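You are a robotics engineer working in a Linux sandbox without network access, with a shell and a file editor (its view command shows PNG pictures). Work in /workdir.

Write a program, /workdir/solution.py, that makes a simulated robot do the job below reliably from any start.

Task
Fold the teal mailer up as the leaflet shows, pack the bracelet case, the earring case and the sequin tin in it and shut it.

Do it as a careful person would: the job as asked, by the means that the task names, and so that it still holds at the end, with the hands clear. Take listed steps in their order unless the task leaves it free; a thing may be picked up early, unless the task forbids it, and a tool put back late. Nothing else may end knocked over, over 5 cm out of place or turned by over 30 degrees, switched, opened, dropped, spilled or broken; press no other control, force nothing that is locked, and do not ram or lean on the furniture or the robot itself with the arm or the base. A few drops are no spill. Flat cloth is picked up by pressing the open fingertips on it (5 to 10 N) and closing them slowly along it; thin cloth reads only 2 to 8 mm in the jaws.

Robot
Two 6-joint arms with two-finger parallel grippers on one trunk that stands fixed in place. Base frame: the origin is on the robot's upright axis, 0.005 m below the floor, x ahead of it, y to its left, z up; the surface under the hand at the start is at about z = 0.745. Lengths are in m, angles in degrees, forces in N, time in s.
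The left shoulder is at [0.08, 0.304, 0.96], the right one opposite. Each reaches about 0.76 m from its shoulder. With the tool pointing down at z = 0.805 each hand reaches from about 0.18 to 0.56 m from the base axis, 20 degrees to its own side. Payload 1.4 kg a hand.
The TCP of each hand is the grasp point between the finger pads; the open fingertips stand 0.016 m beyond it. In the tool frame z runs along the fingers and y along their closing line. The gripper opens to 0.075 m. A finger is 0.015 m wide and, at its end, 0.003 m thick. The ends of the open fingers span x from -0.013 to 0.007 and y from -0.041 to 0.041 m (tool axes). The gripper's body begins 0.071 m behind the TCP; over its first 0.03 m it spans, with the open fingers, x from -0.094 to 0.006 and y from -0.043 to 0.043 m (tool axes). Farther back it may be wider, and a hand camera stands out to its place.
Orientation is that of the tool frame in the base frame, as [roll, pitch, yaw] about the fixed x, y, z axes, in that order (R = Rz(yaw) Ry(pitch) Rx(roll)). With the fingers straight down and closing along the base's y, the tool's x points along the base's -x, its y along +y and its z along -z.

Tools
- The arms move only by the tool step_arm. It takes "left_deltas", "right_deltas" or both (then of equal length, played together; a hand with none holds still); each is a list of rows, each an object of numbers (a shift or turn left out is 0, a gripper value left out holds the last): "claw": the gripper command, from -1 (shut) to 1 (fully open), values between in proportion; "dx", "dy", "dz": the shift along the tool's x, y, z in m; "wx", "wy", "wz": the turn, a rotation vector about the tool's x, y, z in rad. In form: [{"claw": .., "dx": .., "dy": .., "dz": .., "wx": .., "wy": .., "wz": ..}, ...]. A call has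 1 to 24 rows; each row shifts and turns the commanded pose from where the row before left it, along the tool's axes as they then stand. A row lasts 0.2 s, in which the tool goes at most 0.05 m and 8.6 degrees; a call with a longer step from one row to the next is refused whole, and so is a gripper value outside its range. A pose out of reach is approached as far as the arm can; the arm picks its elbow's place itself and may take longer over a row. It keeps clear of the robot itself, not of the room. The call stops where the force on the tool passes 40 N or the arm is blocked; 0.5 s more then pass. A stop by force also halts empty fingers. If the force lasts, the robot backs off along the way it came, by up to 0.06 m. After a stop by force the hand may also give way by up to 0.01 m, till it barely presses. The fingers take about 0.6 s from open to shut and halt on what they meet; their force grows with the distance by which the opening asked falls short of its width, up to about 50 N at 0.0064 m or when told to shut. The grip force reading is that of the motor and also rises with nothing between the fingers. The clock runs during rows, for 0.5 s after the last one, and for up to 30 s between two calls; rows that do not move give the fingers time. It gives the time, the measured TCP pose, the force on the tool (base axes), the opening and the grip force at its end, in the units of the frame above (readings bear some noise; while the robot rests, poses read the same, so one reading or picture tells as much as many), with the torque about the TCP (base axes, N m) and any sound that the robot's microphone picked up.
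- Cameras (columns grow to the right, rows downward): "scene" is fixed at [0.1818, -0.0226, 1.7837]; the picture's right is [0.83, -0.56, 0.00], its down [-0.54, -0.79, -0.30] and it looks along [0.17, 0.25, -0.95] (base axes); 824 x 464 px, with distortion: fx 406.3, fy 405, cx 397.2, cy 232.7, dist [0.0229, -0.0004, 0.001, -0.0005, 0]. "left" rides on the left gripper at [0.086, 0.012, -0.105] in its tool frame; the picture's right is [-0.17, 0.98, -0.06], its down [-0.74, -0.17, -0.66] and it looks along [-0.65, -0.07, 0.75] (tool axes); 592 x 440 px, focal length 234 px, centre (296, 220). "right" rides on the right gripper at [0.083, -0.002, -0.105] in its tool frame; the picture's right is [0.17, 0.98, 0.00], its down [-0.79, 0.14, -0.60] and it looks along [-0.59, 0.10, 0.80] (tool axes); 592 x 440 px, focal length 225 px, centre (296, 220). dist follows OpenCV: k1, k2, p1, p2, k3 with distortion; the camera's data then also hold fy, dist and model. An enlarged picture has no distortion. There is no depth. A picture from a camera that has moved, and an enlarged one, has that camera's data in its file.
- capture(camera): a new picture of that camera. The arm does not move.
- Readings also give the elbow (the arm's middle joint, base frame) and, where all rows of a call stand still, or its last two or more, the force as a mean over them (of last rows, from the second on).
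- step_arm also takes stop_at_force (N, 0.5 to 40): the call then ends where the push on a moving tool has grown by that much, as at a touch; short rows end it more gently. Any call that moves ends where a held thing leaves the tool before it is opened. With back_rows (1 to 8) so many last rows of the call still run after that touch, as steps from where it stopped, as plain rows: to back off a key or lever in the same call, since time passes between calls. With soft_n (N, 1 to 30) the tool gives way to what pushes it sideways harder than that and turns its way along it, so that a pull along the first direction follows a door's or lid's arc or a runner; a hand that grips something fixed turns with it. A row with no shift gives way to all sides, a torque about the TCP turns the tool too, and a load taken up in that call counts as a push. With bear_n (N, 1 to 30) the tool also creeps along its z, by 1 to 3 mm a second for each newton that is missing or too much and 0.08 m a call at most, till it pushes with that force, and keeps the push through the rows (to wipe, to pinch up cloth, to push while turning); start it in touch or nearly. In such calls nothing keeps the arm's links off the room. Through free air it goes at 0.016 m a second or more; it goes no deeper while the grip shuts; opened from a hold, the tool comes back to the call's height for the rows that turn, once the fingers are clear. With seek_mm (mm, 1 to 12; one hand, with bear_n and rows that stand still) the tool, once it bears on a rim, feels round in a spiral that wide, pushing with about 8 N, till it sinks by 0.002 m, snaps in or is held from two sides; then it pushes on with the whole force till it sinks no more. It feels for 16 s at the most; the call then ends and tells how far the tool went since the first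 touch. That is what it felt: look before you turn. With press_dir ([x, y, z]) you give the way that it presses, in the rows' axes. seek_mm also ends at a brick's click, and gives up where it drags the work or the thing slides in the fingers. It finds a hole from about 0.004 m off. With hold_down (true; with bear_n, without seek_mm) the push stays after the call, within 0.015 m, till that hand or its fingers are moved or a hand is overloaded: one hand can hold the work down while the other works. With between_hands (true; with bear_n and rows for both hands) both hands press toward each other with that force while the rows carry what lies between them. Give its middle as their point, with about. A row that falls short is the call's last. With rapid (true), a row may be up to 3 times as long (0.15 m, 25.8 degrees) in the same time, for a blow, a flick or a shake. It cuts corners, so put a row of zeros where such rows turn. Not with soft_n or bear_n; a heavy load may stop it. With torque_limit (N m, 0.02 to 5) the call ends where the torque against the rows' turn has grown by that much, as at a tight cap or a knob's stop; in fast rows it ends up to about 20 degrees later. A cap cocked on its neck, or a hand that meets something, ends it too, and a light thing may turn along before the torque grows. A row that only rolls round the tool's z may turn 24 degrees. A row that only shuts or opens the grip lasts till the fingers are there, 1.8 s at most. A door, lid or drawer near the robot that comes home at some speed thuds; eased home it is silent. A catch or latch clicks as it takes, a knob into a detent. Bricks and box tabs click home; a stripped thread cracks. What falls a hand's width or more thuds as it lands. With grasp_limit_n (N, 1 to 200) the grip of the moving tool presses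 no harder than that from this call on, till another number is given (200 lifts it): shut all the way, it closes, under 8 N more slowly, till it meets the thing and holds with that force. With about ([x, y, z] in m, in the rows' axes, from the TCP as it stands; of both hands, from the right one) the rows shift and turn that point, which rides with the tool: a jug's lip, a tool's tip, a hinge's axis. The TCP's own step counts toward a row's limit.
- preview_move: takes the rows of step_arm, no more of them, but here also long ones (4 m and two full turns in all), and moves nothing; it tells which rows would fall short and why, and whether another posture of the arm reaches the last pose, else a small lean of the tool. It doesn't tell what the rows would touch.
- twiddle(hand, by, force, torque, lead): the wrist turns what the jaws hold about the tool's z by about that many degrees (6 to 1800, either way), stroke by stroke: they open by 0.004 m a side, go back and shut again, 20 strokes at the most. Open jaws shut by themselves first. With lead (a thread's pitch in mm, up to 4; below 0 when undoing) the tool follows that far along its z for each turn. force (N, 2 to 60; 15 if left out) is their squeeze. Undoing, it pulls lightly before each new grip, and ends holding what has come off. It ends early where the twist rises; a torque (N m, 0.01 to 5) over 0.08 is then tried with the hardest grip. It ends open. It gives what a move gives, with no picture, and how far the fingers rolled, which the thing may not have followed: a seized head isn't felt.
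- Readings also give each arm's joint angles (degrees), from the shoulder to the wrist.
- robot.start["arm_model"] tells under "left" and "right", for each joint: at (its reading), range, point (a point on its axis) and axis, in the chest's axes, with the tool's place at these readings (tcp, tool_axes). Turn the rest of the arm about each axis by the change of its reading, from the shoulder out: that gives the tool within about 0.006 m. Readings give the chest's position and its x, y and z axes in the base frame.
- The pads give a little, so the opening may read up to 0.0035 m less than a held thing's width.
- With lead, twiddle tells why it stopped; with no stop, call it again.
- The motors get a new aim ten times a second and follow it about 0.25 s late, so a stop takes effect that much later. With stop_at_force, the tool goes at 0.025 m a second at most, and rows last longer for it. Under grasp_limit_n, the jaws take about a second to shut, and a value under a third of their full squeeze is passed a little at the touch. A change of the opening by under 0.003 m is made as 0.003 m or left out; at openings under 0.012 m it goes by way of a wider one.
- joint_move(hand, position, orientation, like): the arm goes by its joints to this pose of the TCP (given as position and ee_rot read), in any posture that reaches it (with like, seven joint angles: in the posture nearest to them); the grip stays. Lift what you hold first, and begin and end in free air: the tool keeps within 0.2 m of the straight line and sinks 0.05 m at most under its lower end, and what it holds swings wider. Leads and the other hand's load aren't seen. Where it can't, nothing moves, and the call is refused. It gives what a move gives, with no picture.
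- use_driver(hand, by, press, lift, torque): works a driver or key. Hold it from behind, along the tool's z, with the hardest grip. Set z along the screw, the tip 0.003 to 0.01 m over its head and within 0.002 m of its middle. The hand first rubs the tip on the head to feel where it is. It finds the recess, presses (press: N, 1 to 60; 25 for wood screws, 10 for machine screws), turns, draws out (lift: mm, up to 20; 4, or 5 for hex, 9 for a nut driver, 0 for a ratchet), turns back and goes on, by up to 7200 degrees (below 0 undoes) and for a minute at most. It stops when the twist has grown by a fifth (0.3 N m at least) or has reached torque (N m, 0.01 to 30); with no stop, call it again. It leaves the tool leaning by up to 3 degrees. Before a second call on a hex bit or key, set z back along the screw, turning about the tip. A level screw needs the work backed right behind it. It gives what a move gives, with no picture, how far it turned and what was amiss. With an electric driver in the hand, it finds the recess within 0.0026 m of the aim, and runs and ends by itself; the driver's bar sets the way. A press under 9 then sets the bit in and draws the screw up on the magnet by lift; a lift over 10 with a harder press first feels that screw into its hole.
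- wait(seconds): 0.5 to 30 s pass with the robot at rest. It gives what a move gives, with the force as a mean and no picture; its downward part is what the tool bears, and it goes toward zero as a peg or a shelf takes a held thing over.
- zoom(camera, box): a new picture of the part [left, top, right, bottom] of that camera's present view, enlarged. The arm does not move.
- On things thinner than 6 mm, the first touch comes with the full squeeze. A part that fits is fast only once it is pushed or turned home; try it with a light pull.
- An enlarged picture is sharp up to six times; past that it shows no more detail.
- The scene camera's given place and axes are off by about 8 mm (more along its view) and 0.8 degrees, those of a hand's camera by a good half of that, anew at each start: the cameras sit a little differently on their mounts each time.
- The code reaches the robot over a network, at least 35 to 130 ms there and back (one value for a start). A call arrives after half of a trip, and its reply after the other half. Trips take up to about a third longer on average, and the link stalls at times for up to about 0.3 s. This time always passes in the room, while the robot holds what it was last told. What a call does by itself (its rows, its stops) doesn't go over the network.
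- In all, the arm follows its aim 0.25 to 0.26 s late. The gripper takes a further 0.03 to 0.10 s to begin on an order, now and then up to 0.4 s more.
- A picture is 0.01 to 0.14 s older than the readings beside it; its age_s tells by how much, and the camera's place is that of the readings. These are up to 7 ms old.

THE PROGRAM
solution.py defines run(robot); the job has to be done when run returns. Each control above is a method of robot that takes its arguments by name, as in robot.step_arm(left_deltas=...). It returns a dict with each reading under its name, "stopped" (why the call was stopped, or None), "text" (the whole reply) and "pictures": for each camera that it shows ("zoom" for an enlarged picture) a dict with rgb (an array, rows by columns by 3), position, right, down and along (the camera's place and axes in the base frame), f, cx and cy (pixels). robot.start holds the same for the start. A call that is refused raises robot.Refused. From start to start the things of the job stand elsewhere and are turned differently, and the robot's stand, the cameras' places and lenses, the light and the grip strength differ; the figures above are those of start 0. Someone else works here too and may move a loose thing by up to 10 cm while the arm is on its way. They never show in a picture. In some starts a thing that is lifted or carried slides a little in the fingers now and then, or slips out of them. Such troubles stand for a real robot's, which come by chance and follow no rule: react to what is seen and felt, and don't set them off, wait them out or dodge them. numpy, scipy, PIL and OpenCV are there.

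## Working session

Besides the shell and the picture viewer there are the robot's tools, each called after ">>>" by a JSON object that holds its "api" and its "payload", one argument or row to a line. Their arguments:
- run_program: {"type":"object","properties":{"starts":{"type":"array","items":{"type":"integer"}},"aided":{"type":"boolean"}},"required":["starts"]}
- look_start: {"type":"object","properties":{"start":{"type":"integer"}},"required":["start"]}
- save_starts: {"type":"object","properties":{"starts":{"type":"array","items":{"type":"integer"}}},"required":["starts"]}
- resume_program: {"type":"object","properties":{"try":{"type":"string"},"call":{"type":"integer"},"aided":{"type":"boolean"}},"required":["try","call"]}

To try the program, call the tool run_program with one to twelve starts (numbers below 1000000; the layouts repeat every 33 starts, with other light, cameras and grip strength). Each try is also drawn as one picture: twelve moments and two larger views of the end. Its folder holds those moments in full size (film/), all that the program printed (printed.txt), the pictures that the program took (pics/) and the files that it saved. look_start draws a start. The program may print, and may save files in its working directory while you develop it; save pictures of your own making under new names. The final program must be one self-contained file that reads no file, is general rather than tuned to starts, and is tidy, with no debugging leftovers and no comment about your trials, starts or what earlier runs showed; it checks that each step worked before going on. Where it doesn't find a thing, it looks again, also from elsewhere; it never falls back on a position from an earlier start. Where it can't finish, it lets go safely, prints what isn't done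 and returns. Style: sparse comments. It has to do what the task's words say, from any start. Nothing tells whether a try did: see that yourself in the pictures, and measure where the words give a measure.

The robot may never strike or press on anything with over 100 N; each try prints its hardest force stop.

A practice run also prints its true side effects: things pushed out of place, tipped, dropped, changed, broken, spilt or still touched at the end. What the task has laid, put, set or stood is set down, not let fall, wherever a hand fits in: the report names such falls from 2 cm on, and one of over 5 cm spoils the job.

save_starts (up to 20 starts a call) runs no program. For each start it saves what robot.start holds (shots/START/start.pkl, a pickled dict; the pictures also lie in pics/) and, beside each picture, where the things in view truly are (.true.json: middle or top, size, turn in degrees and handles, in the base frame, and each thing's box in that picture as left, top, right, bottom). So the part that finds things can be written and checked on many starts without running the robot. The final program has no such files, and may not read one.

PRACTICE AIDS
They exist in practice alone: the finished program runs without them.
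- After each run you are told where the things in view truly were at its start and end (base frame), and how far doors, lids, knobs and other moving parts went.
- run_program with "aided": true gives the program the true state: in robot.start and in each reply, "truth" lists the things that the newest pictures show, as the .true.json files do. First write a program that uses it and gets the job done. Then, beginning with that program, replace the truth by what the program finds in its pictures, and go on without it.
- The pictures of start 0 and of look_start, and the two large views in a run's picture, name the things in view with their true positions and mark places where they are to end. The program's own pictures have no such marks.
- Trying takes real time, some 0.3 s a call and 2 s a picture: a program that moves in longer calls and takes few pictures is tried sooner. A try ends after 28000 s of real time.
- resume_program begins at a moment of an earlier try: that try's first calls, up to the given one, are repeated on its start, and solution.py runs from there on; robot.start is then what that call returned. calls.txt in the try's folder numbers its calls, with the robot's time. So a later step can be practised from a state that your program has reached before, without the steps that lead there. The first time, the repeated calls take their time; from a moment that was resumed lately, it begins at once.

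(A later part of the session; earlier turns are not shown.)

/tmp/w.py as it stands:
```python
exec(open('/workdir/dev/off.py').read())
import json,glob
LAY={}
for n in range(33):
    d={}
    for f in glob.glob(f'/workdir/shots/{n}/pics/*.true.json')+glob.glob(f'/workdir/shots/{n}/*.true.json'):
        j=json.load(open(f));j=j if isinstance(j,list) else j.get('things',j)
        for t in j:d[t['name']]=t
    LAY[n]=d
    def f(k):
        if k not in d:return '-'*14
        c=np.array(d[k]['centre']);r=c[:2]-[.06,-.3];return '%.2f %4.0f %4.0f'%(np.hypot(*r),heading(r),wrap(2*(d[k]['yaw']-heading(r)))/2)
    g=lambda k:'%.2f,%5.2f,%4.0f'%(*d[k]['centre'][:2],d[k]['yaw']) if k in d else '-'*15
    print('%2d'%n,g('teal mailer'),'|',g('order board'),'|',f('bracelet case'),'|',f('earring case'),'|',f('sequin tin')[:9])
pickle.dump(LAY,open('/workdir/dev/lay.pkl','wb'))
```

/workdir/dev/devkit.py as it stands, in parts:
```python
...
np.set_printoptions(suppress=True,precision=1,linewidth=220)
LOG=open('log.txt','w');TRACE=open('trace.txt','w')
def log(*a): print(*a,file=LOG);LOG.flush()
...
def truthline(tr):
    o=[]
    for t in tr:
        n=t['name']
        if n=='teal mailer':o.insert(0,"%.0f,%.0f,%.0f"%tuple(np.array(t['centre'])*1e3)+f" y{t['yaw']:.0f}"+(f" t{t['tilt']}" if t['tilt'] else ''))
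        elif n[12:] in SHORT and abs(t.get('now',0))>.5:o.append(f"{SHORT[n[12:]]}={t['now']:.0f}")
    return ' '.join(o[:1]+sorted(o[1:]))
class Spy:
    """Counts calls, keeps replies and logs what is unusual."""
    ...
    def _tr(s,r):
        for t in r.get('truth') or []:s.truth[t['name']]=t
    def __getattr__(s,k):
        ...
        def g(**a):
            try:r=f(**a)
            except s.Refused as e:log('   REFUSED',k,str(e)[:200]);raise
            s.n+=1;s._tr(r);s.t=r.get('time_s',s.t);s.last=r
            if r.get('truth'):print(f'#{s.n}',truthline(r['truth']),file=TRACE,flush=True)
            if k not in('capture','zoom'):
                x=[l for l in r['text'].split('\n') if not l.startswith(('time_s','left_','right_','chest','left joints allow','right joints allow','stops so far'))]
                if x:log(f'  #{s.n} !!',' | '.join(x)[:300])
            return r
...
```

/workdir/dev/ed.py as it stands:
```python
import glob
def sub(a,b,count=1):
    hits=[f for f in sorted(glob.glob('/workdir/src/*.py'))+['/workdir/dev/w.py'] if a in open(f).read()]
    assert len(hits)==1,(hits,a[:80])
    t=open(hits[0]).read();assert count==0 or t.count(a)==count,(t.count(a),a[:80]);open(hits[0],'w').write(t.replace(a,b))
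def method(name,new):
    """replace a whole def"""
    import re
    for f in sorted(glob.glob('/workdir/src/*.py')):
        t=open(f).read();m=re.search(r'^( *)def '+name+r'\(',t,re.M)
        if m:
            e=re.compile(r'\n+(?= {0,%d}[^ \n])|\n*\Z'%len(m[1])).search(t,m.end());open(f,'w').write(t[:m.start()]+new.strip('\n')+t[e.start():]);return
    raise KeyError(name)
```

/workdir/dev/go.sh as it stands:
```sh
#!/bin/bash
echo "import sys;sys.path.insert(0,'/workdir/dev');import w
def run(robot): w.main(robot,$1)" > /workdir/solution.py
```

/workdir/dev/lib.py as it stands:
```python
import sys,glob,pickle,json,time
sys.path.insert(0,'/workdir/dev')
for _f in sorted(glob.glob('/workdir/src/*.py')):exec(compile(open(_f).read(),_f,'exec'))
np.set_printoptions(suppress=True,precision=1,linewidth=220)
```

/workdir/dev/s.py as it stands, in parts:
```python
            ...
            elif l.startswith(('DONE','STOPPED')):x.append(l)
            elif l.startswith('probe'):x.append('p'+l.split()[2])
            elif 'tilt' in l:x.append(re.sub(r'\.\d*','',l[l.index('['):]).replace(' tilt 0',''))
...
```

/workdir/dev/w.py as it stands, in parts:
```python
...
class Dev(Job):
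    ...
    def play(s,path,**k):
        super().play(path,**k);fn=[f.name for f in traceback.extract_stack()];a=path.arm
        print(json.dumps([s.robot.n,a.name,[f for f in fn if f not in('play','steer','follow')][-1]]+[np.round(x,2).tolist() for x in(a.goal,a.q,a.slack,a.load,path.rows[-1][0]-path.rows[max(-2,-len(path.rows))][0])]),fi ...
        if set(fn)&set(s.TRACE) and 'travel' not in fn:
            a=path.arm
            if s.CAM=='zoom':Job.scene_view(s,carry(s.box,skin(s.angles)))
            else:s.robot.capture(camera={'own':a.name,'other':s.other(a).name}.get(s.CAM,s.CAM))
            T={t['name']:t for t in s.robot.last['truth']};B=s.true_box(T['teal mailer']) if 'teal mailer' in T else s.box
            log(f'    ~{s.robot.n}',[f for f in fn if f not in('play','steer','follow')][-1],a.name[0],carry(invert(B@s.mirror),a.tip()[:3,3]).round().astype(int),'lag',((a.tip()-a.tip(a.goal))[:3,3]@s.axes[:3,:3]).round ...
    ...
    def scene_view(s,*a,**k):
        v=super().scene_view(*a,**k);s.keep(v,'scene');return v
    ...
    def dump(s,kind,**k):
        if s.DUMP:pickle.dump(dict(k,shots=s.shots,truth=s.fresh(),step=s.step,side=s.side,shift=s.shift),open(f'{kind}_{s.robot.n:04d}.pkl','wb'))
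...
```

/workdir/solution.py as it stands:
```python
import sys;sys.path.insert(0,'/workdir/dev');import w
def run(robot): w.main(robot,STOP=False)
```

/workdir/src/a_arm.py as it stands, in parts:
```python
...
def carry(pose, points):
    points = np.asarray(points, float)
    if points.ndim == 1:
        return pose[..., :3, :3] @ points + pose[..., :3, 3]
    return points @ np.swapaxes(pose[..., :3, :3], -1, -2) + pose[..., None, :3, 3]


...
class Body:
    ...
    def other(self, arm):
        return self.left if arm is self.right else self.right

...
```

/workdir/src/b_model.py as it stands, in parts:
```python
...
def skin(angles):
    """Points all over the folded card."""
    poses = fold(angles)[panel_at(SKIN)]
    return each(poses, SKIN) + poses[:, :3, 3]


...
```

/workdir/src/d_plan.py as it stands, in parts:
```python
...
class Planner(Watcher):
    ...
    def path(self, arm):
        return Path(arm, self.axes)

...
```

>>> {"api": "run_program", "payload": {
  "starts": [1,3,5,0],
  "aided": true
}}

```text
start 1: the program ran to its end; ended at 883 s after 483 calls; force stops 0; side effects: none; picture: runs/100_start1/film.png
truly, at the start (base frame, m): teal mailer middle [0.364, 0.125, 0.744], turned -90.0 degrees; bracelet case middle [0.287, -0.121, 0.761], turned -158.0 degrees; teal mailer inside top [0.368, 0.125, 0.746], turned -90.0 degrees; earring case middle [0.392, -0.113, 0.761], turned 57.0 degrees; sequin tin middle [0.469, -0.104, 0.761], turned 154.0 degrees; teal mailer front wall middle [0.272, 0.126, 0.744], turned to 0.0 degrees (shut 90.0, open 0.0); teal mailer left front ear middle [0.273, 0.248, 0.744], turned to -0.0 degrees (shut 90.0, open 0.0); teal mailer left outer wall middle [0.365, 0.255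, 0.744], turned to -0.0 degrees (shut 90.0, open 0.0); teal mailer right front ear middle [0.272, 0.003, 0.744], turned to -0.0 degrees (shut 90.0, open 0.0); order board middle [0.367, -0.101, 0.748], turned 96.0 degrees; teal mailer left wall top middle [0.365, 0.29, 0.744], turned to 0.0 degrees (shut 90.0, open 0.0); teal mailer back wall middle [0.457, 0.125, 0.744], turned to -0.0 degrees (shut 90.0, open 0.0); teal mailer right inner wall middle [0.363, -0.074, 0.744], turned to -0.0 degrees (shut 90.0, open 0.0); teal mailer right outer wall middle [0.364, -0.005, 0.744], turned to 0.0 degrees (shut 90.0, open 0.0); teal mailer right wall top middle [0.364, -0.04, 0.744], turned to -0.0 degrees (shut 90.0, open 0.0); teal mailer left back ear middle [0.456, 0.247, 0.744], turned to 0.0 degrees (shut 90.0, open 0.0)
truly, at the end (base frame, m): teal mailer middle [0.366, 0.197, 0.748], turned -65.0 degrees; bracelet case middle [0.286, -0.123, 0.76], turned -159.0 degrees; teal mailer inside top [0.37, 0.199, 0.749], turned -65.0 degrees; earring case middle [0.391, -0.115, 0.76], turned 57.0 degrees; sequin tin middle [0.468, -0.107, 0.76], turned 154.0 degrees; teal mailer left inner wall middle [0.284, 0.376, 0.766], turned to 18.8 degrees (shut 90.0, open 0.0); teal mailer left wall top middle [0.297, 0.346, 0.754], turned to 0.6 degrees (shut 90.0, open 0.0); order board middle [0.366, -0.104, 0.747], turned 95.0 degrees; teal mailer left back ear middle [0.399, 0.346, 0.759], turned to -12.6 degrees (shut 90.0, open 0.0); teal mailer left lid wing middle [0.483, 0.371, 0.789], turned to 0.4 degrees (shut 90.0, open 0.0); teal mailer left outer wall middle [0.312, 0.315, 0.753], turned to -0.0 degrees (shut 90.0, open 0.0); teal mailer left front ear middle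 [0.253, 0.277, 0.782], turned to -13.2 degrees (shut 90.0, open 0.0); teal mailer lid middle [0.529, 0.271, 0.785], turned to -10.6 degrees (shut 90.0, open 0.0); teal mailer back wall middle [0.449, 0.235, 0.76], turned to 22.8 degrees (shut 90.0, open 0.0); polishing cloth middle [0.551, 0.799, 0.76], its own corners [[0.605, 0.874, 0.743], [0.553, 0.883, 0.75], [0.527, 0.706, 0.743], [0.634, 0.785, 0.756]], 29% lying open; teal mailer tuck flap middle [0.604, 0.304, 0.812], turned to 18.0 degrees (shut 90.0, open 0.0)
truly, parts that move: teal mailer front wall turns from 90 (shut) to 0 (open) degrees: 0 at the start, 0 to 149.8 on the way, 86.7 at the end; teal mailer left front ear turns from 90 (shut) to 0 (open) degrees: -0 at the start, -30.9 to -0 on the way, -13.2 at the end; teal mailer left outer wall turns from 90 (shut) to 0 (open) degrees: -0 at the start, -0.5 to 1.7 on the way, -0 at the end; teal mailer right front ear turns from 90 (shut) to 0 (open) degrees: -0 at the start, -30.9 to 153.6 on the way, 82 at the end; teal mailer left wall top turns from 90 (shut) to 0 (open) degrees: 0 at the start, -0.9 to 0.7 on the way, 0.6 at the end; teal mailer back wall turns from 90 (shut) to 0 (open) degrees: -0 at the start, -0.1 to 158.9 on the way, 22.8 at the end; teal mailer right inner wall turns from 90 (shut) to 0 (open) degrees: -0 at the start, -0.1 to 23.5 on the way, 22.9 at the end; teal mailer right outer wall turns from 90 (shut) to 0 (open) degrees: 0 at the start, 0 to 9.9 on the way, 2.2 at the end

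start 3: the program ran to its end; ended at 963 s after 496 calls; force stops 0; side effects: none; picture: runs/100_start3/film.png
truly, at the start (base frame, m): teal mailer middle [0.441, 0.228, 0.747], turned -104.0 degrees; bracelet case middle [0.57, -0.175, 0.763], turned 155.0 degrees; teal mailer inside top [0.445, 0.227, 0.749], turned -104.0 degrees; earring case middle [0.453, -0.131, 0.763], turned -142.0 degrees; sequin tin middle [0.361, -0.133, 0.763], turned 45.0 degrees; teal mailer right front ear middle [0.323, 0.131, 0.747], turned to -0.0 degrees (shut 90.0, open 0.0); teal mailer front wall middle [0.351, 0.25, 0.747], turned to 0.0 degrees (shut 90.0, open 0.0); teal mailer right outer wall middle [0.41, 0.102, 0.747], turned to 0.0 degrees (shut 90.0, open 0.0); teal mailer right wall top middle [0.402, 0.068, 0.747], turned to 0.0 degrees (shut 90.0, open 0.0); teal mailer right inner wall middle [0.394, 0.034, 0.747], turned to 0.0 degrees (shut 90.0, open 0.0); order board middle [0.485, -0.15, 0.75], turned -96.0 degrees; teal mailer right back ear middle [0.501, 0.088, 0.747], turned to 0.0 degrees (shut 90.0, open 0.0); teal mailer left front ear middle [0.38, 0.369, 0.747], turned to -0.0 degrees (shut 90.0, open 0.0); teal mailer back wall middle [0.531, 0.206, 0.747], turned to -0.0 degrees (shut 90.0, open 0.0); teal mailer left outer wall middle [0.471, 0.355, 0.747], turned to 0.0 degrees (shut 90.0, open 0.0); teal mailer left wall top middle [0.479, 0.388, 0.747], turned to 0.0 degrees (shut 90.0, open 0.0)
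truly, at the end (base frame, m): teal mailer middle [0.401, 0.153, 0.749], turned -67.0 degrees; bracelet case middle [0.57, -0.175, 0.763], turned 155.0 degrees; teal mailer inside top [0.404, 0.154, 0.751], turned -67.0 degrees; earring case middle [0.453, -0.131, 0.763], turned -142.0 degrees; sequin tin middle [0.361, -0.133, 0.763], turned 45.0 degrees; teal mailer left inner wall middle [0.323, 0.333, 0.766], turned to 23.4 degrees (shut 90.0, open 0.0); teal mailer left wall top middle [0.335, 0.304, 0.752], turned to 0.7 degrees (shut 90.0, open 0.0); order board middle [0.485, -0.15, 0.75], turned -96.0 degrees; teal mailer left back ear middle [0.436, 0.301, 0.757], turned to -6.6 degrees (shut 90.0, open 0.0); teal mailer left outer wall middle [0.349, 0.272, 0.752], turned to -0.1 degrees (shut 90.0, open 0.0); teal mailer left front ear middle [0.284, 0.231, 0.782], turned to -30.1 degrees (shut 90.0, open 0.0); teal mailer left lid wing middle [0.525, 0.327, 0.773], turned to -0.0 degrees (shut 90.0, open 0.0); teal mailer right inner wall middle [0.479, -0.027, 0.76], turned to 23.0 degrees (shut 90.0, open 0.0); polishing cloth middle [0.601, 0.75, 0.763], its own corners [[0.652, 0.827, 0.746], [0.6, 0.833, 0.753], [0.58, 0.656, 0.746], [0.684, 0.738, 0.759]], 29% lying open; teal mailer right front ear middle [0.409, 0.048, 0.778], turned to 81.2 degrees (shut 90.0, open 0.0); teal mailer right wall top middle [0.466, 0.002, 0.747], turned to 0.4 degrees (shut 90.0, open 0.0)
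truly, parts that move: teal mailer right front ear turns from 90 (shut) to 0 (open) degrees: -0 at the start, -55.4 to 154.4 on the way, 81.2 at the end; teal mailer front wall turns from 90 (shut) to 0 (open) degrees: 0 at the start, 0 to 156.5 on the way, 89.2 at the end; teal mailer right outer wall turns from 90 (shut) to 0 (open) degrees: 0 at the start, 0 to 10 on the way, 1.1 at the end; teal mailer right wall top turns from 90 (shut) to 0 (open) degrees: 0 at the start, 0 to 0.4 on the way, 0.4 at the end; teal mailer right inner wall turns from 90 (shut) to 0 (open) degrees: 0 at the start, 0 to 23.4 on the way, 23 at the end; teal mailer right back ear turns from 90 (shut) to 0 (open) degrees: 0 at the start, -68.5 to 157.5 on the way, 83.1 at the end; teal mailer left front ear turns from 90 (shut) to 0 (open) degrees: -0 at the start, -55.4 to -0 on the way, -30.1 at the end; teal mailer back wall turns from 90 (shut) to 0 (open) degrees: -0 at the start, -0.2 to 158.3 on the way, 15.5 at the end

start 5: the program ran to its end; ended at 962 s after 473 calls; force stops 0; side effects: none; picture: runs/100_start5/film.png
truly, at the start (base frame, m): teal mailer middle [0.438, 0.118, 0.737], turned -114.0 degrees; bracelet case middle [0.47, -0.264, 0.753], turned 171.0 degrees; teal mailer inside top [0.442, 0.116, 0.739], turned -114.0 degrees; earring case middle [0.352, -0.247, 0.753], turned -33.0 degrees; sequin tin middle [0.288, -0.221, 0.753], turned 109.0 degrees; order board middle [0.381, -0.24, 0.74], turned -98.0 degrees; teal mailer right front ear middle [0.304, 0.044, 0.737], turned to -0.0 degrees (shut 90.0, open 0.0); teal mailer right inner wall middle [0.356, -0.064, 0.737], turned to 0.0 degrees (shut 90.0, open 0.0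); teal mailer front wall middle [0.353, 0.156, 0.737], turned to 0.0 degrees (shut 90.0, open 0.0); teal mailer right outer wall middle [0.384, -0.001, 0.737], turned to 0.0 degrees (shut 90.0, open 0.0); teal mailer right wall top middle [0.37, -0.032, 0.737], turned to 0.0 degrees (shut 90.0, open 0.0); teal mailer right back ear middle [0.471, -0.032, 0.737], turned to 0.0 degrees (shut 90.0, open 0.0); teal mailer left front ear middle [0.405, 0.267, 0.737], turned to -0.0 degrees (shut 90.0, open 0.0); teal mailer back wall middle [0.523, 0.079, 0.737], turned to -0.0 degrees (shut 90.0, open 0.0); teal mailer right lid wing middle [0.561, -0.059, 0.737], turned to 0.0 degrees (shut 90.0, open 0.0); teal mailer left outer wall middle [0.492, 0.236, 0.737], turned to 0.0 degrees (shut 90.0, open 0.0)
truly, at the end (base frame, m): teal mailer middle [0.396, 0.121, 0.737], turned -101.0 degrees; bracelet case middle [0.47, -0.264, 0.753], turned 171.0 degrees; teal mailer inside top [0.4, 0.12, 0.739], turned -101.0 degrees; earring case middle [0.352, -0.247, 0.753], turned -33.0 degrees; sequin tin middle [0.288, -0.221, 0.753], turned 109.0 degrees; order board middle [0.381, -0.24, 0.74], turned -98.0 degrees; teal mailer left inner wall middle [0.434, 0.314, 0.749], turned to 22.0 degrees (shut 90.0, open 0.0); teal mailer left wall top middle [0.428, 0.282, 0.737], turned to 0.6 degrees (shut 90.0, open 0.0); teal mailer left front ear middle [0.378, 0.225, 0.77], turned to 81.9 degrees (shut 90.0, open 0.0); teal mailer right inner wall middle [0.358, -0.072, 0.75], turned to 23.4 degrees (shut 90.0, open 0.0); teal mailer left outer wall middle [0.421, 0.248, 0.737], turned to 0.0 degrees (shut 90.0, open 0.0); teal mailer left lid wing middle [0.515, 0.21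, 0.855], turned to 0.3 degrees (shut 90.0, open 0.0); teal mailer left back ear middle [0.456, 0.209, 0.773], turned to 81.9 degrees (shut 90.0, open 0.0); teal mailer right wall top middle [0.364, -0.041, 0.737], turned to 0.5 degrees (shut 90.0, open 0.0); teal mailer right lid wing middle [0.472, -0.007, 0.855], turned to 0.2 degrees (shut 90.0, open 0.0)
truly, parts that move: teal mailer right front ear turns from 90 (shut) to 0 (open) degrees: -0 at the start, -30.6 to 156 on the way, 82 at the end; teal mailer right inner wall turns from 90 (shut) to 0 (open) degrees: 0 at the start, 0 to 23.9 on the way, 23.4 at the end; teal mailer front wall turns from 90 (shut) to 0 (open) degrees: 0 at the start, 0 to 149.6 on the way, 84 at the end; teal mailer right outer wall turns from 90 (shut) to 0 (open) degrees: 0 at the start, -0.1 to 0.8 on the way, 0 at the end; teal mailer right wall top turns from 90 (shut) to 0 (open) degrees: 0 at the start, -0.1 to 0.5 on the way, 0.5 at the end; teal mailer right back ear turns from 90 (shut) to 0 (open) degrees: 0 at the start, -51.8 to 155.4 on the way, 82.4 at the end; teal mailer left front ear turns from 90 (shut) to 0 (open) degrees: -0 at the start, -30.6 to 155.9 on the way, 81.9 at the end; teal mailer back wall turns from 90 (shut) to 0 (open) degrees: -0 at the start, -0.2 to 153.3 on the way, 76.4 at the end
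While trying to turn the right back ear in: the jaws missed the card.
While trying to turn the left front ear in: the jaws missed the card.
While trying to turn the left front ear in: the jaws missed the card.
While trying to turn the left front ear in: the jaws missed the card.
While trying to turn the left front ear in: the jaws missed the card.
While trying to turn the left front ear in: the jaws missed the card.

start 0: the program ran to its end; ended at 1015 s after 519 calls; force stops 0; side effects: none; picture: runs/100_start0/film.png
truly, at the start (base frame, m): teal mailer middle [0.313, 0.252, 0.746], turned -47.0 degrees; bracelet case middle [0.46, -0.031, 0.762], turned 32.0 degrees; teal mailer inside top [0.316, 0.255, 0.748], turned -47.0 degrees; earring case middle [0.335, -0.006, 0.762], turned -83.0 degrees; sequin tin middle [0.271, -0.007, 0.762], turned 52.0 degrees; teal mailer left back ear middle [0.296, 0.404, 0.746], turned to 0.0 degrees (shut 90.0, open 0.0); teal mailer back wall middle [0.381, 0.316, 0.746], turned to -0.0 degrees (shut 90.0, open 0.0); teal mailer left lid wing middle [0.373, 0.459, 0.746], turned to 0.0 degrees (shut 90.0, open 0.0); teal mailer lid middle [0.448, 0.378, 0.746], turned to -0.0 degrees (shut 90.0, open 0.0); teal mailer left outer wall middle [0.224, 0.347, 0.746], turned to 0.0 degrees (shut 90.0, open 0.0); teal mailer left wall top middle [0.2, 0.372, 0.746], turned to 0.0 degrees (shut 90.0, open 0.0); order board middle [0.38, -0.026, 0.749], turned -93.0 degrees; teal mailer left inner wall middle [0.177, 0.397, 0.746], turned to 0.0 degrees (shut 90.0, open 0.0); teal mailer tuck flap middle [0.512, 0.438, 0.746], turned to -0.0 degrees (shut 90.0, open 0.0); teal mailer right front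 ear middle [0.33, 0.1, 0.746], turned to -0.0 degrees (shut 90.0, open 0.0); teal mailer right back ear middle [0.464, 0.225, 0.746], turned to 0.0 degrees (shut 90.0, open 0.0)
truly, at the end (base frame, m): teal mailer middle [0.366, 0.259, 0.757], turned -76.0 degrees; bracelet case middle [0.46, -0.031, 0.762], turned 32.0 degrees; teal mailer inside top [0.37, 0.26, 0.758], turned -76.0 degrees; earring case middle [0.335, -0.006, 0.762], turned -83.0 degrees; sequin tin middle [0.271, -0.007, 0.762], turned 52.0 degrees; teal mailer left inner wall middle [0.321, 0.45, 0.771], turned to 26.1 degrees (shut 90.0, open 0.0); teal mailer left wall top middle [0.326, 0.419, 0.757], turned to 1.0 degrees (shut 90.0, open 0.0); teal mailer left front ear middle [0.274, 0.361, 0.798], turned to -17.0 degrees (shut 90.0, open 0.0); teal mailer left outer wall middle [0.335, 0.386, 0.757], turned to -0.0 degrees (shut 90.0, open 0.0); teal mailer left back ear middle [0.425, 0.4, 0.75], turned to -1.5 degrees (shut 90.0, open 0.0); teal mailer left lid wing middle [0.518, 0.411, 0.752], turned to 0.1 degrees (shut 90.0, open 0.0); teal mailer front wall middle [0.311, 0.246, 0.798], turned to 88.0 degrees (shut 90.0, open 0.0); order board middle [0.38, -0.026, 0.749], turned -93.0 degrees; teal mailer back wall middle [0.456, 0.282, 0.751], turned to 17.0 degrees (shut 90.0, open 0.0); polishing cloth middle [0.386, 0.869, 0.762], its own corners [[0.427, 0.951, 0.745], [0.375, 0.951, 0.752], [0.376, 0.773, 0.745], [0.47, 0.867, 0.758]], 29% lying open; teal mailer lid middle [0.544, 0.303, 0.752], turned to -10.7 degrees (shut 90.0, open 0.0)
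truly, parts that move: teal mailer left back ear turns from 90 (shut) to 0 (open) degrees: 0 at the start, -72 to 0.2 on the way, -1.5 at the end; teal mailer back wall turns from 90 (shut) to 0 (open) degrees: -0 at the start, -0 to 159.3 on the way, 17 at the end; teal mailer left lid wing turns from 90 (shut) to 0 (open) degrees: 0 at the start, 0 to 0.1 on the way, 0.1 at the end; teal mailer lid turns from 90 (shut) to 0 (open) degrees: -0 at the start, -30.4 to 12.9 on the way, -10.7 at the end; teal mailer left outer wall turns from 90 (shut) to 0 (open) degrees: 0 at the start, -1.8 to 2.1 on the way, -0 at the end; teal mailer left wall top turns from 90 (shut) to 0 (open) degrees: 0 at the start, -0.2 to 1.3 on the way, 1 at the end; teal mailer left inner wall turns from 90 (shut) to 0 (open) degrees: 0 at the start, 0 to 26.5 on the way, 26.1 at the end; teal mailer tuck flap turns from 90 (shut) to 0 (open) degrees: -0 at the start, -0 to 40 on the way, 19 at the end
```

```bash
cd /workdir && sed -i "s/elif l.startswith('probe'):x.append('p'+l.split()\[2\])/elif l.startswith('probe'):pass/" dev/s.py && python3 dev/s.py 100
```

```text
100_start0: [2]24 [3]> 26 [4]24 [5]> 18 [6]> (the right forearm leant on something, u) (the right forearm leant on something, u) (the right forearm leant on something, u) (the right forearm leant on something, u) (the right forearm leant on something, u) 91 [7]> > > 88 [8]> 84 [9]> 82 [10]> -5 > -9 > -9 -8 > -8 STOPPED at 10 turn the left back ear in -2 

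100_start1: [2]21 [3]23 [4]24 [5]> > > 17 [6]> (the right forearm leant on something, u) (the right forearm leant on something, u) 90 [7]> 86 [8]> 83 [9]82 [10]-10 -11 -14 -14 > -14 STOPPED at 10 turn the left back ear in -13 

100_start3: [2]14 > 25 [3]24 [4]23 [5]> > 16 [6]> (the right forearm leant on something, u) (the right forearm leant on something, u) 90 [7]> 92 [8]> 84 [9]> 82 [10]> -4 -10 -7 -5 > -8 STOPPED at 10 turn the left back ear in -7 

100_start5: [2]> 19 26 [3]22 [4]24 [5]> > 18 [6]> (the right forearm leant on something, u) (the right forearm leant on something, u) (the right forearm leant on something, u) (the right forearm leant on something, u) (the right forearm leant on something, u) 87 [7]> 86 [8]> !jaws missed card@take_front<tow! > 83 [9]> 82 [10]82 [11]> 82 !jaws missed card@turn_front_ear<fold_ear! !jaws missed card@turn_front_ear<fold_ear! !jaws missed card@turn_front_ear<fold_ear! !jaws missed card@turn_front_ear<fold_ear! !jaws missed card@turn_front_ear<fold_ear! STOPPED at 11 turn the left front ear in 
```

```bash
cd /workdir && cat > dev/st.sh <<'EOF'
# st.sh run step [step2]: log of these steps
sed -n "/^\[$2\]/,/^\[$((${3:-$2}+1))\]/p" /workdir/runs/$1/log.txt | grep -v probe | sed -E 's/ [LR][tw]=-?[01]\b//g; s/ [LR]i=2[0-9]//g' | cut -c1-${W:-170} | head -${N:-40}
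EOF
N=30 bash dev/st.sh 100_start1 9 10; N=14 bash dev/st.sh 100_start5 11; N=12 bash dev/st.sh 100_start5 8
```

```text
[9] turn the right front ear in #294 t=546 real=649
  station 9 r 50,40
  #299 409,198,744 y-86 Lbe=-33 Lfe=-13 Li=19 Rbe=83 Rfe=-13 |473,0.73 e0,-0,0
  #314 409,198,744 y-86 F=84 L=-11 Lbe=-33 Lfe=-13 Li=19 Rbe=83 Rfe=82 T=18 |650,0.73 e-0,-0,0 Li+4
[10] turn the left back ear in #314 t=591 real=702
  station 1 l 70,0
  #319 409,198,744 y-86 F=84 Lbe=-33 Li=19 Rbe=83 Rfe=82 |612,0.65 e1,-4,0 Li+4
  #341 393,200,746 y-81 t1 F=84 Lbe=-10 Lfe=-13 Li=19 Rbe=83 Rfe=82 Ro=1 |348,0.40 e-3,-3,0 Lo+5 Lt-5 Rt-7 Ri-5
  station 2 l 70,0
  #346 393,200,746 y-81 t1 F=84 Lbe=-10 Li=19 Rbe=83 Rfe=82 Ro=1 |320,0.32 e-1,-4,0 Lo+4 Rt-4 Ri-4
  #367 384,201,747 y-78 t2 B=27 F=84 Lbe=-11 Lfe=-13 Li=19 Rbe=83 Rfe=82 Ro=2 |386,0.41 e-3,-3,-1 B+51 Lo+5 Lt-4 Rt-6 Ri-7
  station 4 l 70,0
  #372 384,201,747 y-78 t2 F=84 Lbe=-11 Li=19 Rbe=83 Rfe=82 Ro=2 |314,0.31 e-1,-3,-0 Lo+5 Lt-4 Rt-4 Ri-6
  #393 383,200,748 y-79 t2 B=26 F=84 Lbe=-14 Lfe=-13 Li=19 Rbe=82 Rfe=82 Ro=2 |413,0.42 e-3,-1,0 B+53 Lw-4 Lo+8 Lt-5 Rbe+6 Rt-7 Ri-9
  station 6 l 70,0
  #398 383,200,748 y-79 t2 F=84 Lbe=-14 Li=19 Rbe=82 Rfe=82 Ro=2 |303,0.30 e-1,-3,1 Lw-4 Lo+7 Lt-4 Rbe+6 Ri-6
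  #419 382,198,748 y-79 t2 F=84 Lbe=-14 Lfe=-13 Li=19 Rbe=82 Rfe=82 Ro=2 |428,0.43 e-3,-2,0 Lbe+4 Lo+7 Lt-5 Rbe+11 Rt-6 Ri-10
  station 8>6 L378,207,-68
  #422 382,198,748 y-79 t2 B=24 F=84 Lbe=-14 Lfe=-13 Li=19 Rbe=82 Rfe=82 Ro=2 |218,0.32 e-0,-1,0 B+56 Lbe+4 Lo+7 Lt-4 Rbe+11 Rt-4
  #431 380,201,747 y-69 t2 B=25 F=87 Lbe=-10 Lfe=-13 Li=19 Rbe=82 Rfe=82 Ro=2 |207,0.33 e1,-1,-0 B+53 Lo+7 Lt-5 Rbe+10 Rt-4
  station 1 l 50,0
  #436 380,201,747 y-69 t2 Lbe=-10 Li=19 Rbe=82 Rfe=82 Ro=2 |277,0.31 e-2,-2,0 Lw-6 Lo+5 Lt-4 Rbe+11 Ri-7
  #457 379,200,748 y-69 t2 B=23 F=87 Lbe=-14 Lfe=-13 Li=19 Rbe=82 Rfe=82 Ro=2 |433,0.44 e-4,-1,-1 B+54 Lbe+5 Lw-6 Lo+7 Lt-5 Rbe+12 Rt-6 Ri-12
  station 4 l 50,0
  #462 379,200,748 y-69 t2 Lbe=-14 Li=19 Rbe=82 Rfe=82 Ro=2 |284,0.31 e-1,-1,-0 Lw-6 Lo+6 Lt-4 Rbe+13 Rw+4 Ri-9
  #483 366,197,748 y-65 t2 B=23 F=87 L=-11 Lbe=-13 Lfe=-13 Li=19 Rbe=82 Rfe=82 Ro=2 T=18 |413,0.41 e-3,-2,-0 B+54 L-9 T-16 Lbe+4 Lw-6 Lo+7 Lt-4 Rbe+13 Ri-11
STOPPED at 10 turn the left back ear in
[11] turn the left front ear in #353 t=701 real=816
  station 425>5 L392,134,-98
  #357 370,55,737 y-73 B=78 F=84 L=-9 Lbe=82 Lfe=-13 Rbe=82 Rfe=82 |367,0.54 e1,-2,-0
  #365 402,126,737 y-100 B=76 F=87 L=-9 Lbe=82 Lfe=-13 Rbe=82 Rfe=82 |357,0.67 e2,-2,0 Rbe+4
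  station 0 l 70,0
  #371 402,126,737 y-100 Lbe=82 Lfe=-13 Rbe=82 Rfe=82 |522,0.68 e1,-4,0 Ri+4
  #385 401,124,737 y-100 F=84 Lbe=82 Lfe=82 Rbe=82 Rfe=82 |703,0.64 e-1,-2,-0 Lfe-84
  station 1 l 70,14
  #390 401,124,737 y-100 Lbe=82 Lfe=82 Rbe=82 Rfe=82 |620,0.65 e-0,-3,-0 Lfe-82 Ri+4
  TROUBLE Trouble('the jaws missed the card') clamp:306<turn_front_ear:319<fold_ear:289<attempt:771
  #402 400,124,737 y-100 Lbe=82 Lfe=82 |352,0.73 e-0,-0,-0 Lfe-72 Lo+4
  thing sequin tin [-0.3  0.3 -7.3]
  thing earring case [-0.6  0.9 -0.1]
  thing bracelet case [ 0.3 -1.7  0.3]
[8] turn the right back ear in #243 t=468 real=548
  station 485>5 L437,164,-89
  #246 496,154,737 y-55 B=82 F=86 L=-8 Lbe=-24 Lfe=-13 Rfe=-13 T=18 |315,0.49 e2,-1,-1 F+22 Lfe+11 Rfe+11
  TROUBLE Trouble('the jaws missed the card') clamp:306<take_front:360<tow:369<station:280<station:75
  #254 496,154,737 y-55 Lbe=-24 Lfe=-13 T=18 |384,0.68 e1,1,-0 Lfe+11
  thing sequin tin [-0.3  0.2 -7.3]
  thing earring case [-0.6  0.7 -0.7]
  thing bracelet case [ 0.3 -1.8  0.4]
  station 487>5 L439,165,-89
  #258 496,154,737 y-55 B=82 F=87 L=-8 Lbe=-24 Lfe=-13 Rfe=-13 T=18 |320,0.48 e1,-2,-1 F+17 Lfe+12 Rfe+12
  #265 452,157,737 y-91 B=80 F=87 L=-8 Lbe=-24 Lfe=-13 Rfe=-13 T=18 |374,0.55 e1,-2,-0 F+17 Lfe+12 Rfe+12
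  station 0 r 50,0
```

```bash
cd /workdir && ls runs/100_start1/pics | sed -n '1,200p' | tr '\n' ' ' | cut -c1-1500; cat dev/mont.py dev/tv.py dev/lag.py dev/vt.py
```

```text
000_left.json 000_left.png 000_right.json 000_right.png 000_scene.json 000_scene.png 003_scene.json 003_scene.png 007_left.json 007_left.png 009_left.json 009_left.png 012_left.json 012_left.png 014_left.json 014_left.png 017_left.json 017_left.png 018_scene.json 018_scene.png 022_right.json 022_right.png 024_right.json 024_right.png 027_right.json 027_right.png 029_right.json 029_right.png 032_right.json 032_right.png 033_scene.json 033_scene.png 035_scene.json 035_scene.png 036_zoom.json 036_zoom.png 039_left.json 039_left.png 040_zoom.json 040_zoom.png 045_left.json 045_left.png 046_zoom.json 046_zoom.png 049_scene.json 049_scene.png 053_right.json 053_right.png 054_left.json 054_left.png 055_zoom.json 055_zoom.png 067_left.json 067_left.png 068_zoom.json 068_zoom.png 072_scene.json 072_scene.png 075_left.json 075_left.png 076_zoom.json 076_zoom.png 089_left.json 089_left.png 090_zoom.json 090_zoom.png 092_left.json 092_left.png 093_zoom.json 093_zoom.png 104_left.json 104_left.png 105_zoom.json 105_zoom.png 108_left.json 108_left.png 109_zoom.json 109_zoom.png 118_left.json 118_left.png 119_zoom.json 119_zoom.png 122_left.json 122_left.png 123_zoom.json 123_zoom.png 128_left.json 128_left.png 129_zoom.json 129_zoom.png 131_left.json 131_left.png 132_zoom.json 132_zoom.png 141_left.json 141_left.png 142_zoom.json 142_zoom.png 147_left.json 147_left.png 148_zoom.json 148_zoom.png 157_left.json 157_left.png 158_zoom.json 158_zoom.png 160_left.json 160_left.png 161_zoom.json 
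import sys
from PIL import Image, ImageDraw
def mont(files,out,cols=3,w=None):
    ims=[Image.open(f).convert('RGB') for f in files]
    if w: ims=[i.resize((w,int(i.size[1]*w/i.size[0]))) for i in ims]
    W=max(i.size[0] for i in ims);H=max(i.size[1] for i in ims)
    M=Image.new('RGB',(W*cols,H*((len(ims)+cols-1)//cols)))
    for k,i in enumerate(ims):
        ImageDraw.Draw(i).text((3,3),files[k].split('/')[-1],fill='yellow')
        M.paste(i,(W*(k%cols),H*(k//cols)))
    M.save(out);print(M.size)
if __name__=='__main__':
    mont(sys.argv[4:],sys.argv[1],int(sys.argv[2]),int(sys.argv[3]) or None)
"""tv.py from to keys [run]: compact trace"""
import sys,glob,re
D=sorted(glob.glob(f'/workdir/runs/{sys.argv[4] if len(sys.argv)>4 else ""}*/'))[-1];K=sys.argv[3].split(',');last=None;o=[]
for l in open(D+'trace.txt'):
    w=l.split();n=int(w[0][1:])
    if int(sys.argv[1])<=n<=int(sys.argv[2]):
        d=dict(x.split('=') for x in w if '=' in x);d['p']=' '.join(x for x in w[1:] if '=' not in x);v='/'.join(d.get(k,'') for k in K)
        if v!=last and v.strip('/'):o.append(f'#{n}:{v}');last=v
print(' '.join(o))
"""lag.py run fn...: tip lag (base axes) at the end of each call"""
import sys,glob;sys.path.insert(0,'/workdir/dev')
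exec(open('/workdir/dev/lib.py').read())
for d in sorted(glob.glob(f'/workdir/runs/{sys.argv[1]}*/')):
    s=int(d.split('start')[1][:-1])%33;st=pickle.load(open(f'/workdir/shots/{s}/start.pkl','rb'));A={n:Arm(n,st) for n in SIGN};o=[]
    for l in open(d+'joints.txt'):
        n,a,fn,goal,q,slack,load,v=json.loads(l)
        if fn in sys.argv[2:]:p=A[a].tip(np.array(q))[:3,3];o.append(f'#{n}{a[0]} %d,%d(%d,%d,%d)'%(*p[:2],*np.round(p-A[a].tip(np.array(goal))[:3,3])))
    print(s,' '.join(o))
exec(open('/workdir/dev/lib.py').read())
import os;os.makedirs('/tmp/vt',exist_ok=True);os.chdir('/tmp/vt');from w import LONG,SHORT;os.chdir('/workdir')
SH={n:SHORT[LONG[n]] for n in HINGES}
def load(f):
    if not os.path.exists(f):r,n=f.split(':');f=glob.glob(f'runs/{r}*/*_{int(n):04d}.pkl')[0]
    D=pickle.load(open(f,'rb'));V=[]
    for name,p,pose,doubt,grey,balls,_ in D['shots']:
        p=dict(p);p['rgb']=cv2.imdecode(p['rgb'],1);b=balls.copy();b[len(MOUNTS):,3]+=6 if name=='scene' else 2;V.append(View(p,pose,doubt,grey,b))
    D['views']=V;D['T']={n:D['truth']['teal mailer '+LONG[n]]['now'] for n in HINGES if 'teal mailer '+LONG[n] in D['truth']};D['f']=f;return D
def errs(D,fit,thr=3.5):
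    return f'{fit.matched},{fit.share:.2f} '+' '.join(f"{SH[n]}{t:.0f}{fit.angles[n]-t:+.0f}({fit.doubt[3+HINGES.index(n)]:.1f})" for n,t in D['T'].items() if abs(fit.angles[n]-t)>thr)
def draw(D,fit,out='dev/a.png',H=600):
    ims=[]
    for v,c in zip(D['views'],fit.cameras):
        k=H/v.rgb.shape[0];im=np.float32(v.picture['rgb']);im=255*(im/255)**.7;im[...,0]+=25*v.hidden;im=cv2.resize(np.uint8(im.clip(0,255))[...,::-1],None,fx=k,fy=k,interpolation=cv2.INTER_CUBIC)
        for A,col in((fit.angles|D['T'],(0,255,255)),(fit.angles,(0,0,255))):
            P=invert(c)@fit.box@fold(A);own=P[EDGE_PANEL];pts=each(own,EDGE)+own[:,:3,3];vis=cast(P,np.zeros(3),unit(pts))>length(pts)-6
            for x,y in project(v.picture,pts[vis&(pts[:,2]>30)]):cv2.circle(im,(int((x+.5)*k),int((y+.5)*k)),1,col,-1)
        ims.append(im[:,int(im.shape[1]*.15):int(im.shape[1]*.85)] if im.shape[1]>1.5*H else im)
    cv2.imwrite(out,np.hstack(ims))
def refit(D):
    box,ang,doubt=D['prior'];return Fit(D['views'],box,ang,np.hypot(doubt,DRIFT))
if __name__=='__main__':
    D=load(sys.argv[1]);f=refit(D);print(errs(D,f));draw(D,f)
```

```bash
cd /workdir && bash dev/go.sh "ck='100_start1/ck10.pkl',until=11,TRIES=1,TRACE=['push_back_ear'],CAM='zoom'"
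```

```text
(no output)
```

>>> {"api": "resume_program", "payload": {
  "try": "100_start1",
  "call": 314,
  "aided": true
}}

```text
start 1: the program ran to its end; ended at 635 s after 43 calls; force stops 0; side effects: none; picture: runs/101_start1/film.png
truly, at the start (base frame, m): teal mailer middle [0.364, 0.125, 0.744], turned -90.0 degrees; bracelet case middle [0.287, -0.121, 0.761], turned -158.0 degrees; teal mailer inside top [0.368, 0.125, 0.746], turned -90.0 degrees; earring case middle [0.392, -0.113, 0.761], turned 57.0 degrees; sequin tin middle [0.469, -0.104, 0.761], turned 154.0 degrees; teal mailer front wall middle [0.272, 0.126, 0.744], turned to 0.0 degrees (shut 90.0, open 0.0); teal mailer left front ear middle [0.273, 0.248, 0.744], turned to -0.0 degrees (shut 90.0, open 0.0); teal mailer left outer wall middle [0.365, 0.255, 0.744], turned to -0.0 degrees (shut 90.0, open 0.0); teal mailer right front ear middle [0.272, 0.003, 0.744], turned to -0.0 degrees (shut 90.0, open 0.0); order board middle [0.367, -0.101, 0.748], turned 96.0 degrees; teal mailer left wall top middle [0.365, 0.29, 0.744], turned to 0.0 degrees (shut 90.0, open 0.0); teal mailer back wall middle [0.457, 0.125, 0.744], turned to -0.0 degrees (shut 90.0, open 0.0); teal mailer right inner wall middle [0.363, -0.074, 0.744], turned to -0.0 degrees (shut 90.0, open 0.0); teal mailer right outer wall middle [0.364, -0.005, 0.744], turned to 0.0 degrees (shut 90.0, open 0.0); teal mailer right wall top middle [0.364, -0.04, 0.744], turned to -0.0 degrees (shut 90.0, open 0.0); teal mailer left back ear middle [0.456, 0.247, 0.744], turned to 0.0 degrees (shut 90.0, open 0.0)
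truly, at the end (base frame, m): teal mailer middle [0.408, 0.197, 0.744], turned -86.0 degrees; bracelet case middle [0.286, -0.123, 0.76], turned -159.0 degrees; teal mailer inside top [0.412, 0.197, 0.746], turned -86.0 degrees; earring case middle [0.391, -0.115, 0.76], turned 57.0 degrees; sequin tin middle [0.468, -0.107, 0.76], turned 154.0 degrees; teal mailer left inner wall middle [0.394, 0.394, 0.754], turned to 18.7 degrees (shut 90.0, open 0.0); teal mailer left front ear middle [0.329, 0.313, 0.774], turned to -13.3 degrees (shut 90.0, open 0.0); teal mailer left wall top middle [0.396, 0.361, 0.744], turned to 0.7 degrees (shut 90.0, open 0.0); order board middle [0.366, -0.104, 0.747], turned 95.0 degrees; teal mailer left lid wing middle [0.499, 0.314, 0.862], turned to 0.5 degrees (shut 90.0, open 0.0); teal mailer left outer wall middle [0.399, 0.326, 0.744], turned to 0.0 degrees (shut 90.0, open 0.0); teal mailer left back ear middle [0.442, 0.298, 0.779], turned to 81.7 degrees (shut 90.0, open 0.0); teal mailer right inner wall middle [0.421, 0.001, 0.756], turned to 22.9 degrees (shut 90.0, open 0.0); polishing cloth middle [0.551, 0.799, 0.76], its own corners [[0.605, 0.874, 0.743], [0.553, 0.883, 0.75], [0.527, 0.706, 0.743], [0.634, 0.785, 0.756]], 29% lying open; teal mailer tuck flap middle [0.533, 0.205, 0.943], turned to 18.1 degrees (shut 90.0, open 0.0); teal mailer front wall middle [0.343, 0.192, 0.775], turned to 84.4 degrees (shut 90.0, open 0.0)
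truly, parts that move: teal mailer front wall turns from 90 (shut) to 0 (open) degrees: 0 at the start, 0 to 149.8 on the way, 84.4 at the end; teal mailer left front ear turns from 90 (shut) to 0 (open) degrees: -0 at the start, -30.9 to -0 on the way, -13.3 at the end; teal mailer left outer wall turns from 90 (shut) to 0 (open) degrees: -0 at the start, -0.1 to 1.7 on the way, 0 at the end; teal mailer right front ear turns from 90 (shut) to 0 (open) degrees: -0 at the start, -30.9 to 153.6 on the way, 82.3 at the end; teal mailer left wall top turns from 90 (shut) to 0 (open) degrees: 0 at the start, -0.9 to 0.7 on the way, 0.7 at the end; teal mailer back wall turns from 90 (shut) to 0 (open) degrees: -0 at the start, -0.1 to 158.9 on the way, 77.8 at the end; teal mailer right inner wall turns from 90 (shut) to 0 (open) degrees: -0 at the start, -0.1 to 23.5 on the way, 22.9 at the end; teal mailer right outer wall turns from 90 (shut) to 0 (open) degrees: 0 at the start, 0 to 1.2 on the way, -0 at the end
```

```bash
cd /workdir && N=16 bash dev/st.sh 101_start1 10 | sed -E 's/ (F|Li|Rbe|Rfe|Lfe|T)=-?[0-9]+//g'; python3 - <<'EOF'
import sys,glob;sys.path.insert(0,'/workdir/dev')
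exec(open('/workdir/dev/lib.py').read())
for r,lo in (('100_start1',320),('100_start3',0),('100_start0',0),('100_start5',0)):
    d='runs/'+r+'/';s=int(r.split('start')[1]);st=pickle.load(open(f'/workdir/shots/{s}/start.pkl','rb'));A={n:Arm(n,st) for n in SIGN};o=[]
    for l in open(d+'joints.txt'):
        n,a,fn,goal,q,slack,load,v=json.loads(l)
        if fn=='push_back_ear' and a=='left':p=A[a].tip(np.array(q))[:3,3];o.append(f'#{n} (%d,%d,%d)'%(*np.round(p-A[a].tip(np.array(goal))[:3,3]),))
    print(s,' '.join(o[:15]))
EOF
python3 dev/mont.py dev/a.png 3 500 $(ls runs/101_start1/pics/*zoom.png | sed -n '2,7p')
```

```text
[10] turn the left back ear in #314 t=0 real=0
  station 1 l 70,0
  #319 409,198,744 y-86 Lbe=-33 |607,0.65 e1,-4,0 Li+4
    ~322 push_back_ear l [121 108  12] lag [-2  7  5] g3 409,198,744 y-86 B=80 Lbe=-32
    ~324 push_back_ear l [122  96   7] lag [ 0 -5  0] g3 409,198,744 y-86 B=80 Lbe=-17
    ~326 push_back_ear l [129  83   4] lag [-4 -1 -6] g3 409,198,744 y-86 B=82 Lbe=-3
    ~328 push_back_ear l [140  74  11] lag [1 1 0] g3 409,198,744 y-86 Lbe=5
    ~330 push_back_ear l [141  58  13] lag [ 1 -1 -1] g3 409,198,744 y-86 Lbe=18
    ~332 push_back_ear l [139  48  15] lag [0 1 0] g3 409,198,744 y-86 Lbe=31
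    ~334 push_back_ear l [136  38  17] lag [2 4 1] g3 409,198,744 y-86 Lbe=44
    ~336 push_back_ear l [126  25  18] lag [2 1 0] g3 409,198,744 y-86 Lbe=61
    ~338 push_back_ear l [115  17  19] lag [ 2 -1  0] g3 409,198,744 y-86 Lbe=75
    ~340 push_back_ear l [102  11  18] lag [ 2 -2 -1] g3 409,198,744 y-86 Lbe=93
    ~342 push_back_ear l [86 15 20] lag [-1  1  1] g3 409,198,744 y-86 B=92 Lbe=112
    ~344 push_back_ear l [75 17 17] lag [ 1 -2 -2] g3 409,198,744 y-86 B=92 Lbe=126
    ~346 push_back_ear l [63 25 16] lag [-1 -1 -2] g3 409,198,744 y-86 B=91 Lbe=141
1 #321 (16,6,8) #322 (6,5,4) #323 (5,-2,0) #324 (-4,-5,-5) #325 (0,-3,-5) #326 (3,3,0) #327 (6,7,1) #328 (-26,-12,-9) #329 (-6,-1,-3) #330 (-3,0,0) #331 (2,0,1) #332 (2,0,0) #333 (0,0,-1) #334 (-2,0,-1) #335 (1,0,1)
3 #337 (16,12,11) #338 (5,6,4) #339 (8,-1,1) #340 (-1,-4,-4) #341 (-2,0,-6) #342 (2,6,-2) #343 (4,9,-1) #344 (-30,-18,-11) #345 (-8,-4,-4) #346 (3,-2,1) #347 (-2,0,-2) #348 (0,1,1) #349 (0,0,0) #350 (0,-1,0) #351 (-1,0,-1)
0 #337 (16,15,14) #338 (8,9,6) #339 (5,0,1) #340 (0,-3,-4) #341 (-1,1,-8) #342 (-3,3,-6) #343 (1,6,-2) #344 (2,8,-2) #345 (-27,-30,-9) #346 (-8,-7,-5) #347 (0,0,0) #348 (-1,0,-2) #349 (1,0,0) #350 (1,0,1) #351 (-1,-1,-1)
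5 #333 (2,1,3) #334 (-1,0,-1) #335 (1,0,0) #336 (-1,2,-2) #337 (1,-1,0) #338 (3,1,2) #339 (1,3,2) #340 (0,0,-1) #341 (-2,1,-2) #342 (0,2,-1) #343 (-2,-2,-1) #344 (-2,-1,-1) #345 (-1,0,-2) #346 (-2,1,-2) #347 (-1,0,-1)
(1500, 558)
```

View /workdir/dev/a.png

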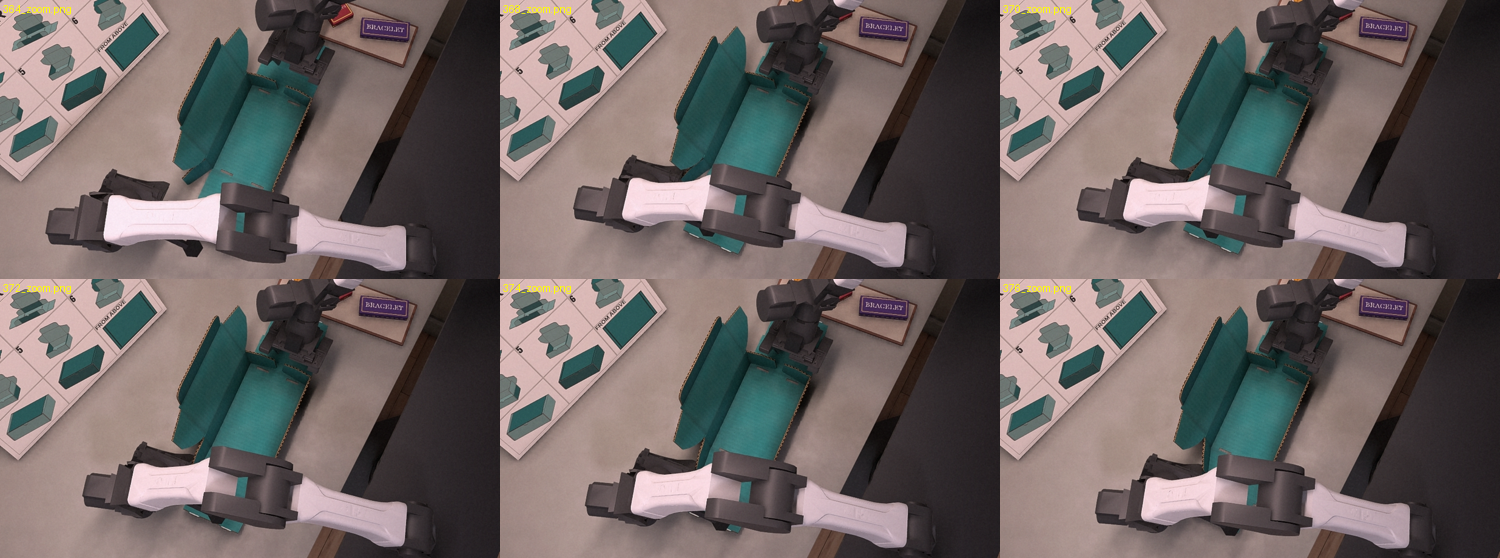

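```bash
cd /workdir && sed -n '320,324p' runs/100_start1/calls.txt | cut -c1-300; ls runs/100_start1 | grep -v -E 'look_|ck|thing_' ; ls runs/100_start1/film
```

```text
320 604.1 s step_arm
321 606.5 s step_arm
322 607.4 s step_arm
323 608.4 s step_arm
324 609.4 s step_arm
calls.txt
film
film.png
joints.txt
log.txt
pics
printed.txt
solution.py
survey_0030.pkl
trace.txt
00_0s.png
01_29s.png
02_60s.png
03_91s.png
04_130s.png
05_200s.png
06_306s.png
07_437s.png
08_572s.png
09_671s.png
10_784s.png
11_883s.png
```

```bash
cd /workdir && cat > /tmp/e.py <<'EOF'
import sys;sys.path.insert(0,'dev')
from ed import *
sub('''            if s.CAM=='zoom':Job.scene_view(s,carry(s.box,skin(s.angles)))
            else:s.robot.capture(camera={'own':a.name,'other':s.other(a).name}.get(s.CAM,s.CAM))
            T={t['name']:t for t in s.robot.last['truth']};''','''            T={}
            for c in s.CAM.split():
                if c=='zoom':Job.scene_view(s,carry(s.box,skin(s.angles)))
                else:s.robot.capture(camera={'own':a.name,'other':s.other(a).name}.get(c,c))
                T|={t['name']:t for t in s.robot.last['truth']}
            ''')
t=open('dev/devkit.py').read()
t=t.replace("TRACE=open('trace.txt','w')","TRACE=open('trace.txt','w');CALLS=open('calls.pkl','wb')")
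t=t.replace("s.n+=1;s._tr(r);","s.n+=1;pickle.dump((s.n,k,a),CALLS);CALLS.flush();s._tr(r);")
open('dev/devkit.py','w').write(t)
open('dev/w.py','a').write('''
def replay(robot,run,a,b,cams='scene',split=99):
    """replay the motion calls a+1..b of a run, with pictures after each"""
    r=Spy(robot,a);f=open(f'/workdir/runs/{run}/calls.pkl','rb');box=None
    while True:
        n,k,A=pickle.load(f)
        if k=='zoom':box=A
        if n>a and k not in('capture','zoom'):
            key=[x for x in A if 'deltas' in x];parts=[dict(A,**{key[0]:A[key[0]][i:i+split]}) for i in range(0,len(A[key[0]]),split)] if key else [A]
            for P in parts:
                getattr(r,k)(**P);T={}
                for c in cams.split():T|={t['name']:t for t in (r.zoom(**box) if c=='zoom' else r.capture(camera=c))['truth']}
                log(n,truthline(T.values()))
        if n>=b:break
''')
EOF
python3 /tmp/e.py; cat > dev/rp.sh <<'EOF'
echo "import sys;sys.path.insert(0,'/workdir/dev');import w
def run(robot): w.replay(robot,$1)" > /workdir/solution.py
EOF
grep '^\[10' runs/100_start0/log.txt; bash dev/go.sh "ck='100_start0/ck10.pkl',until=11,TRIES=1,TRACE=['push_back_ear'],CAM='other'"
```

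```text
[10] turn the left back ear in #317 t=622 real=739
```

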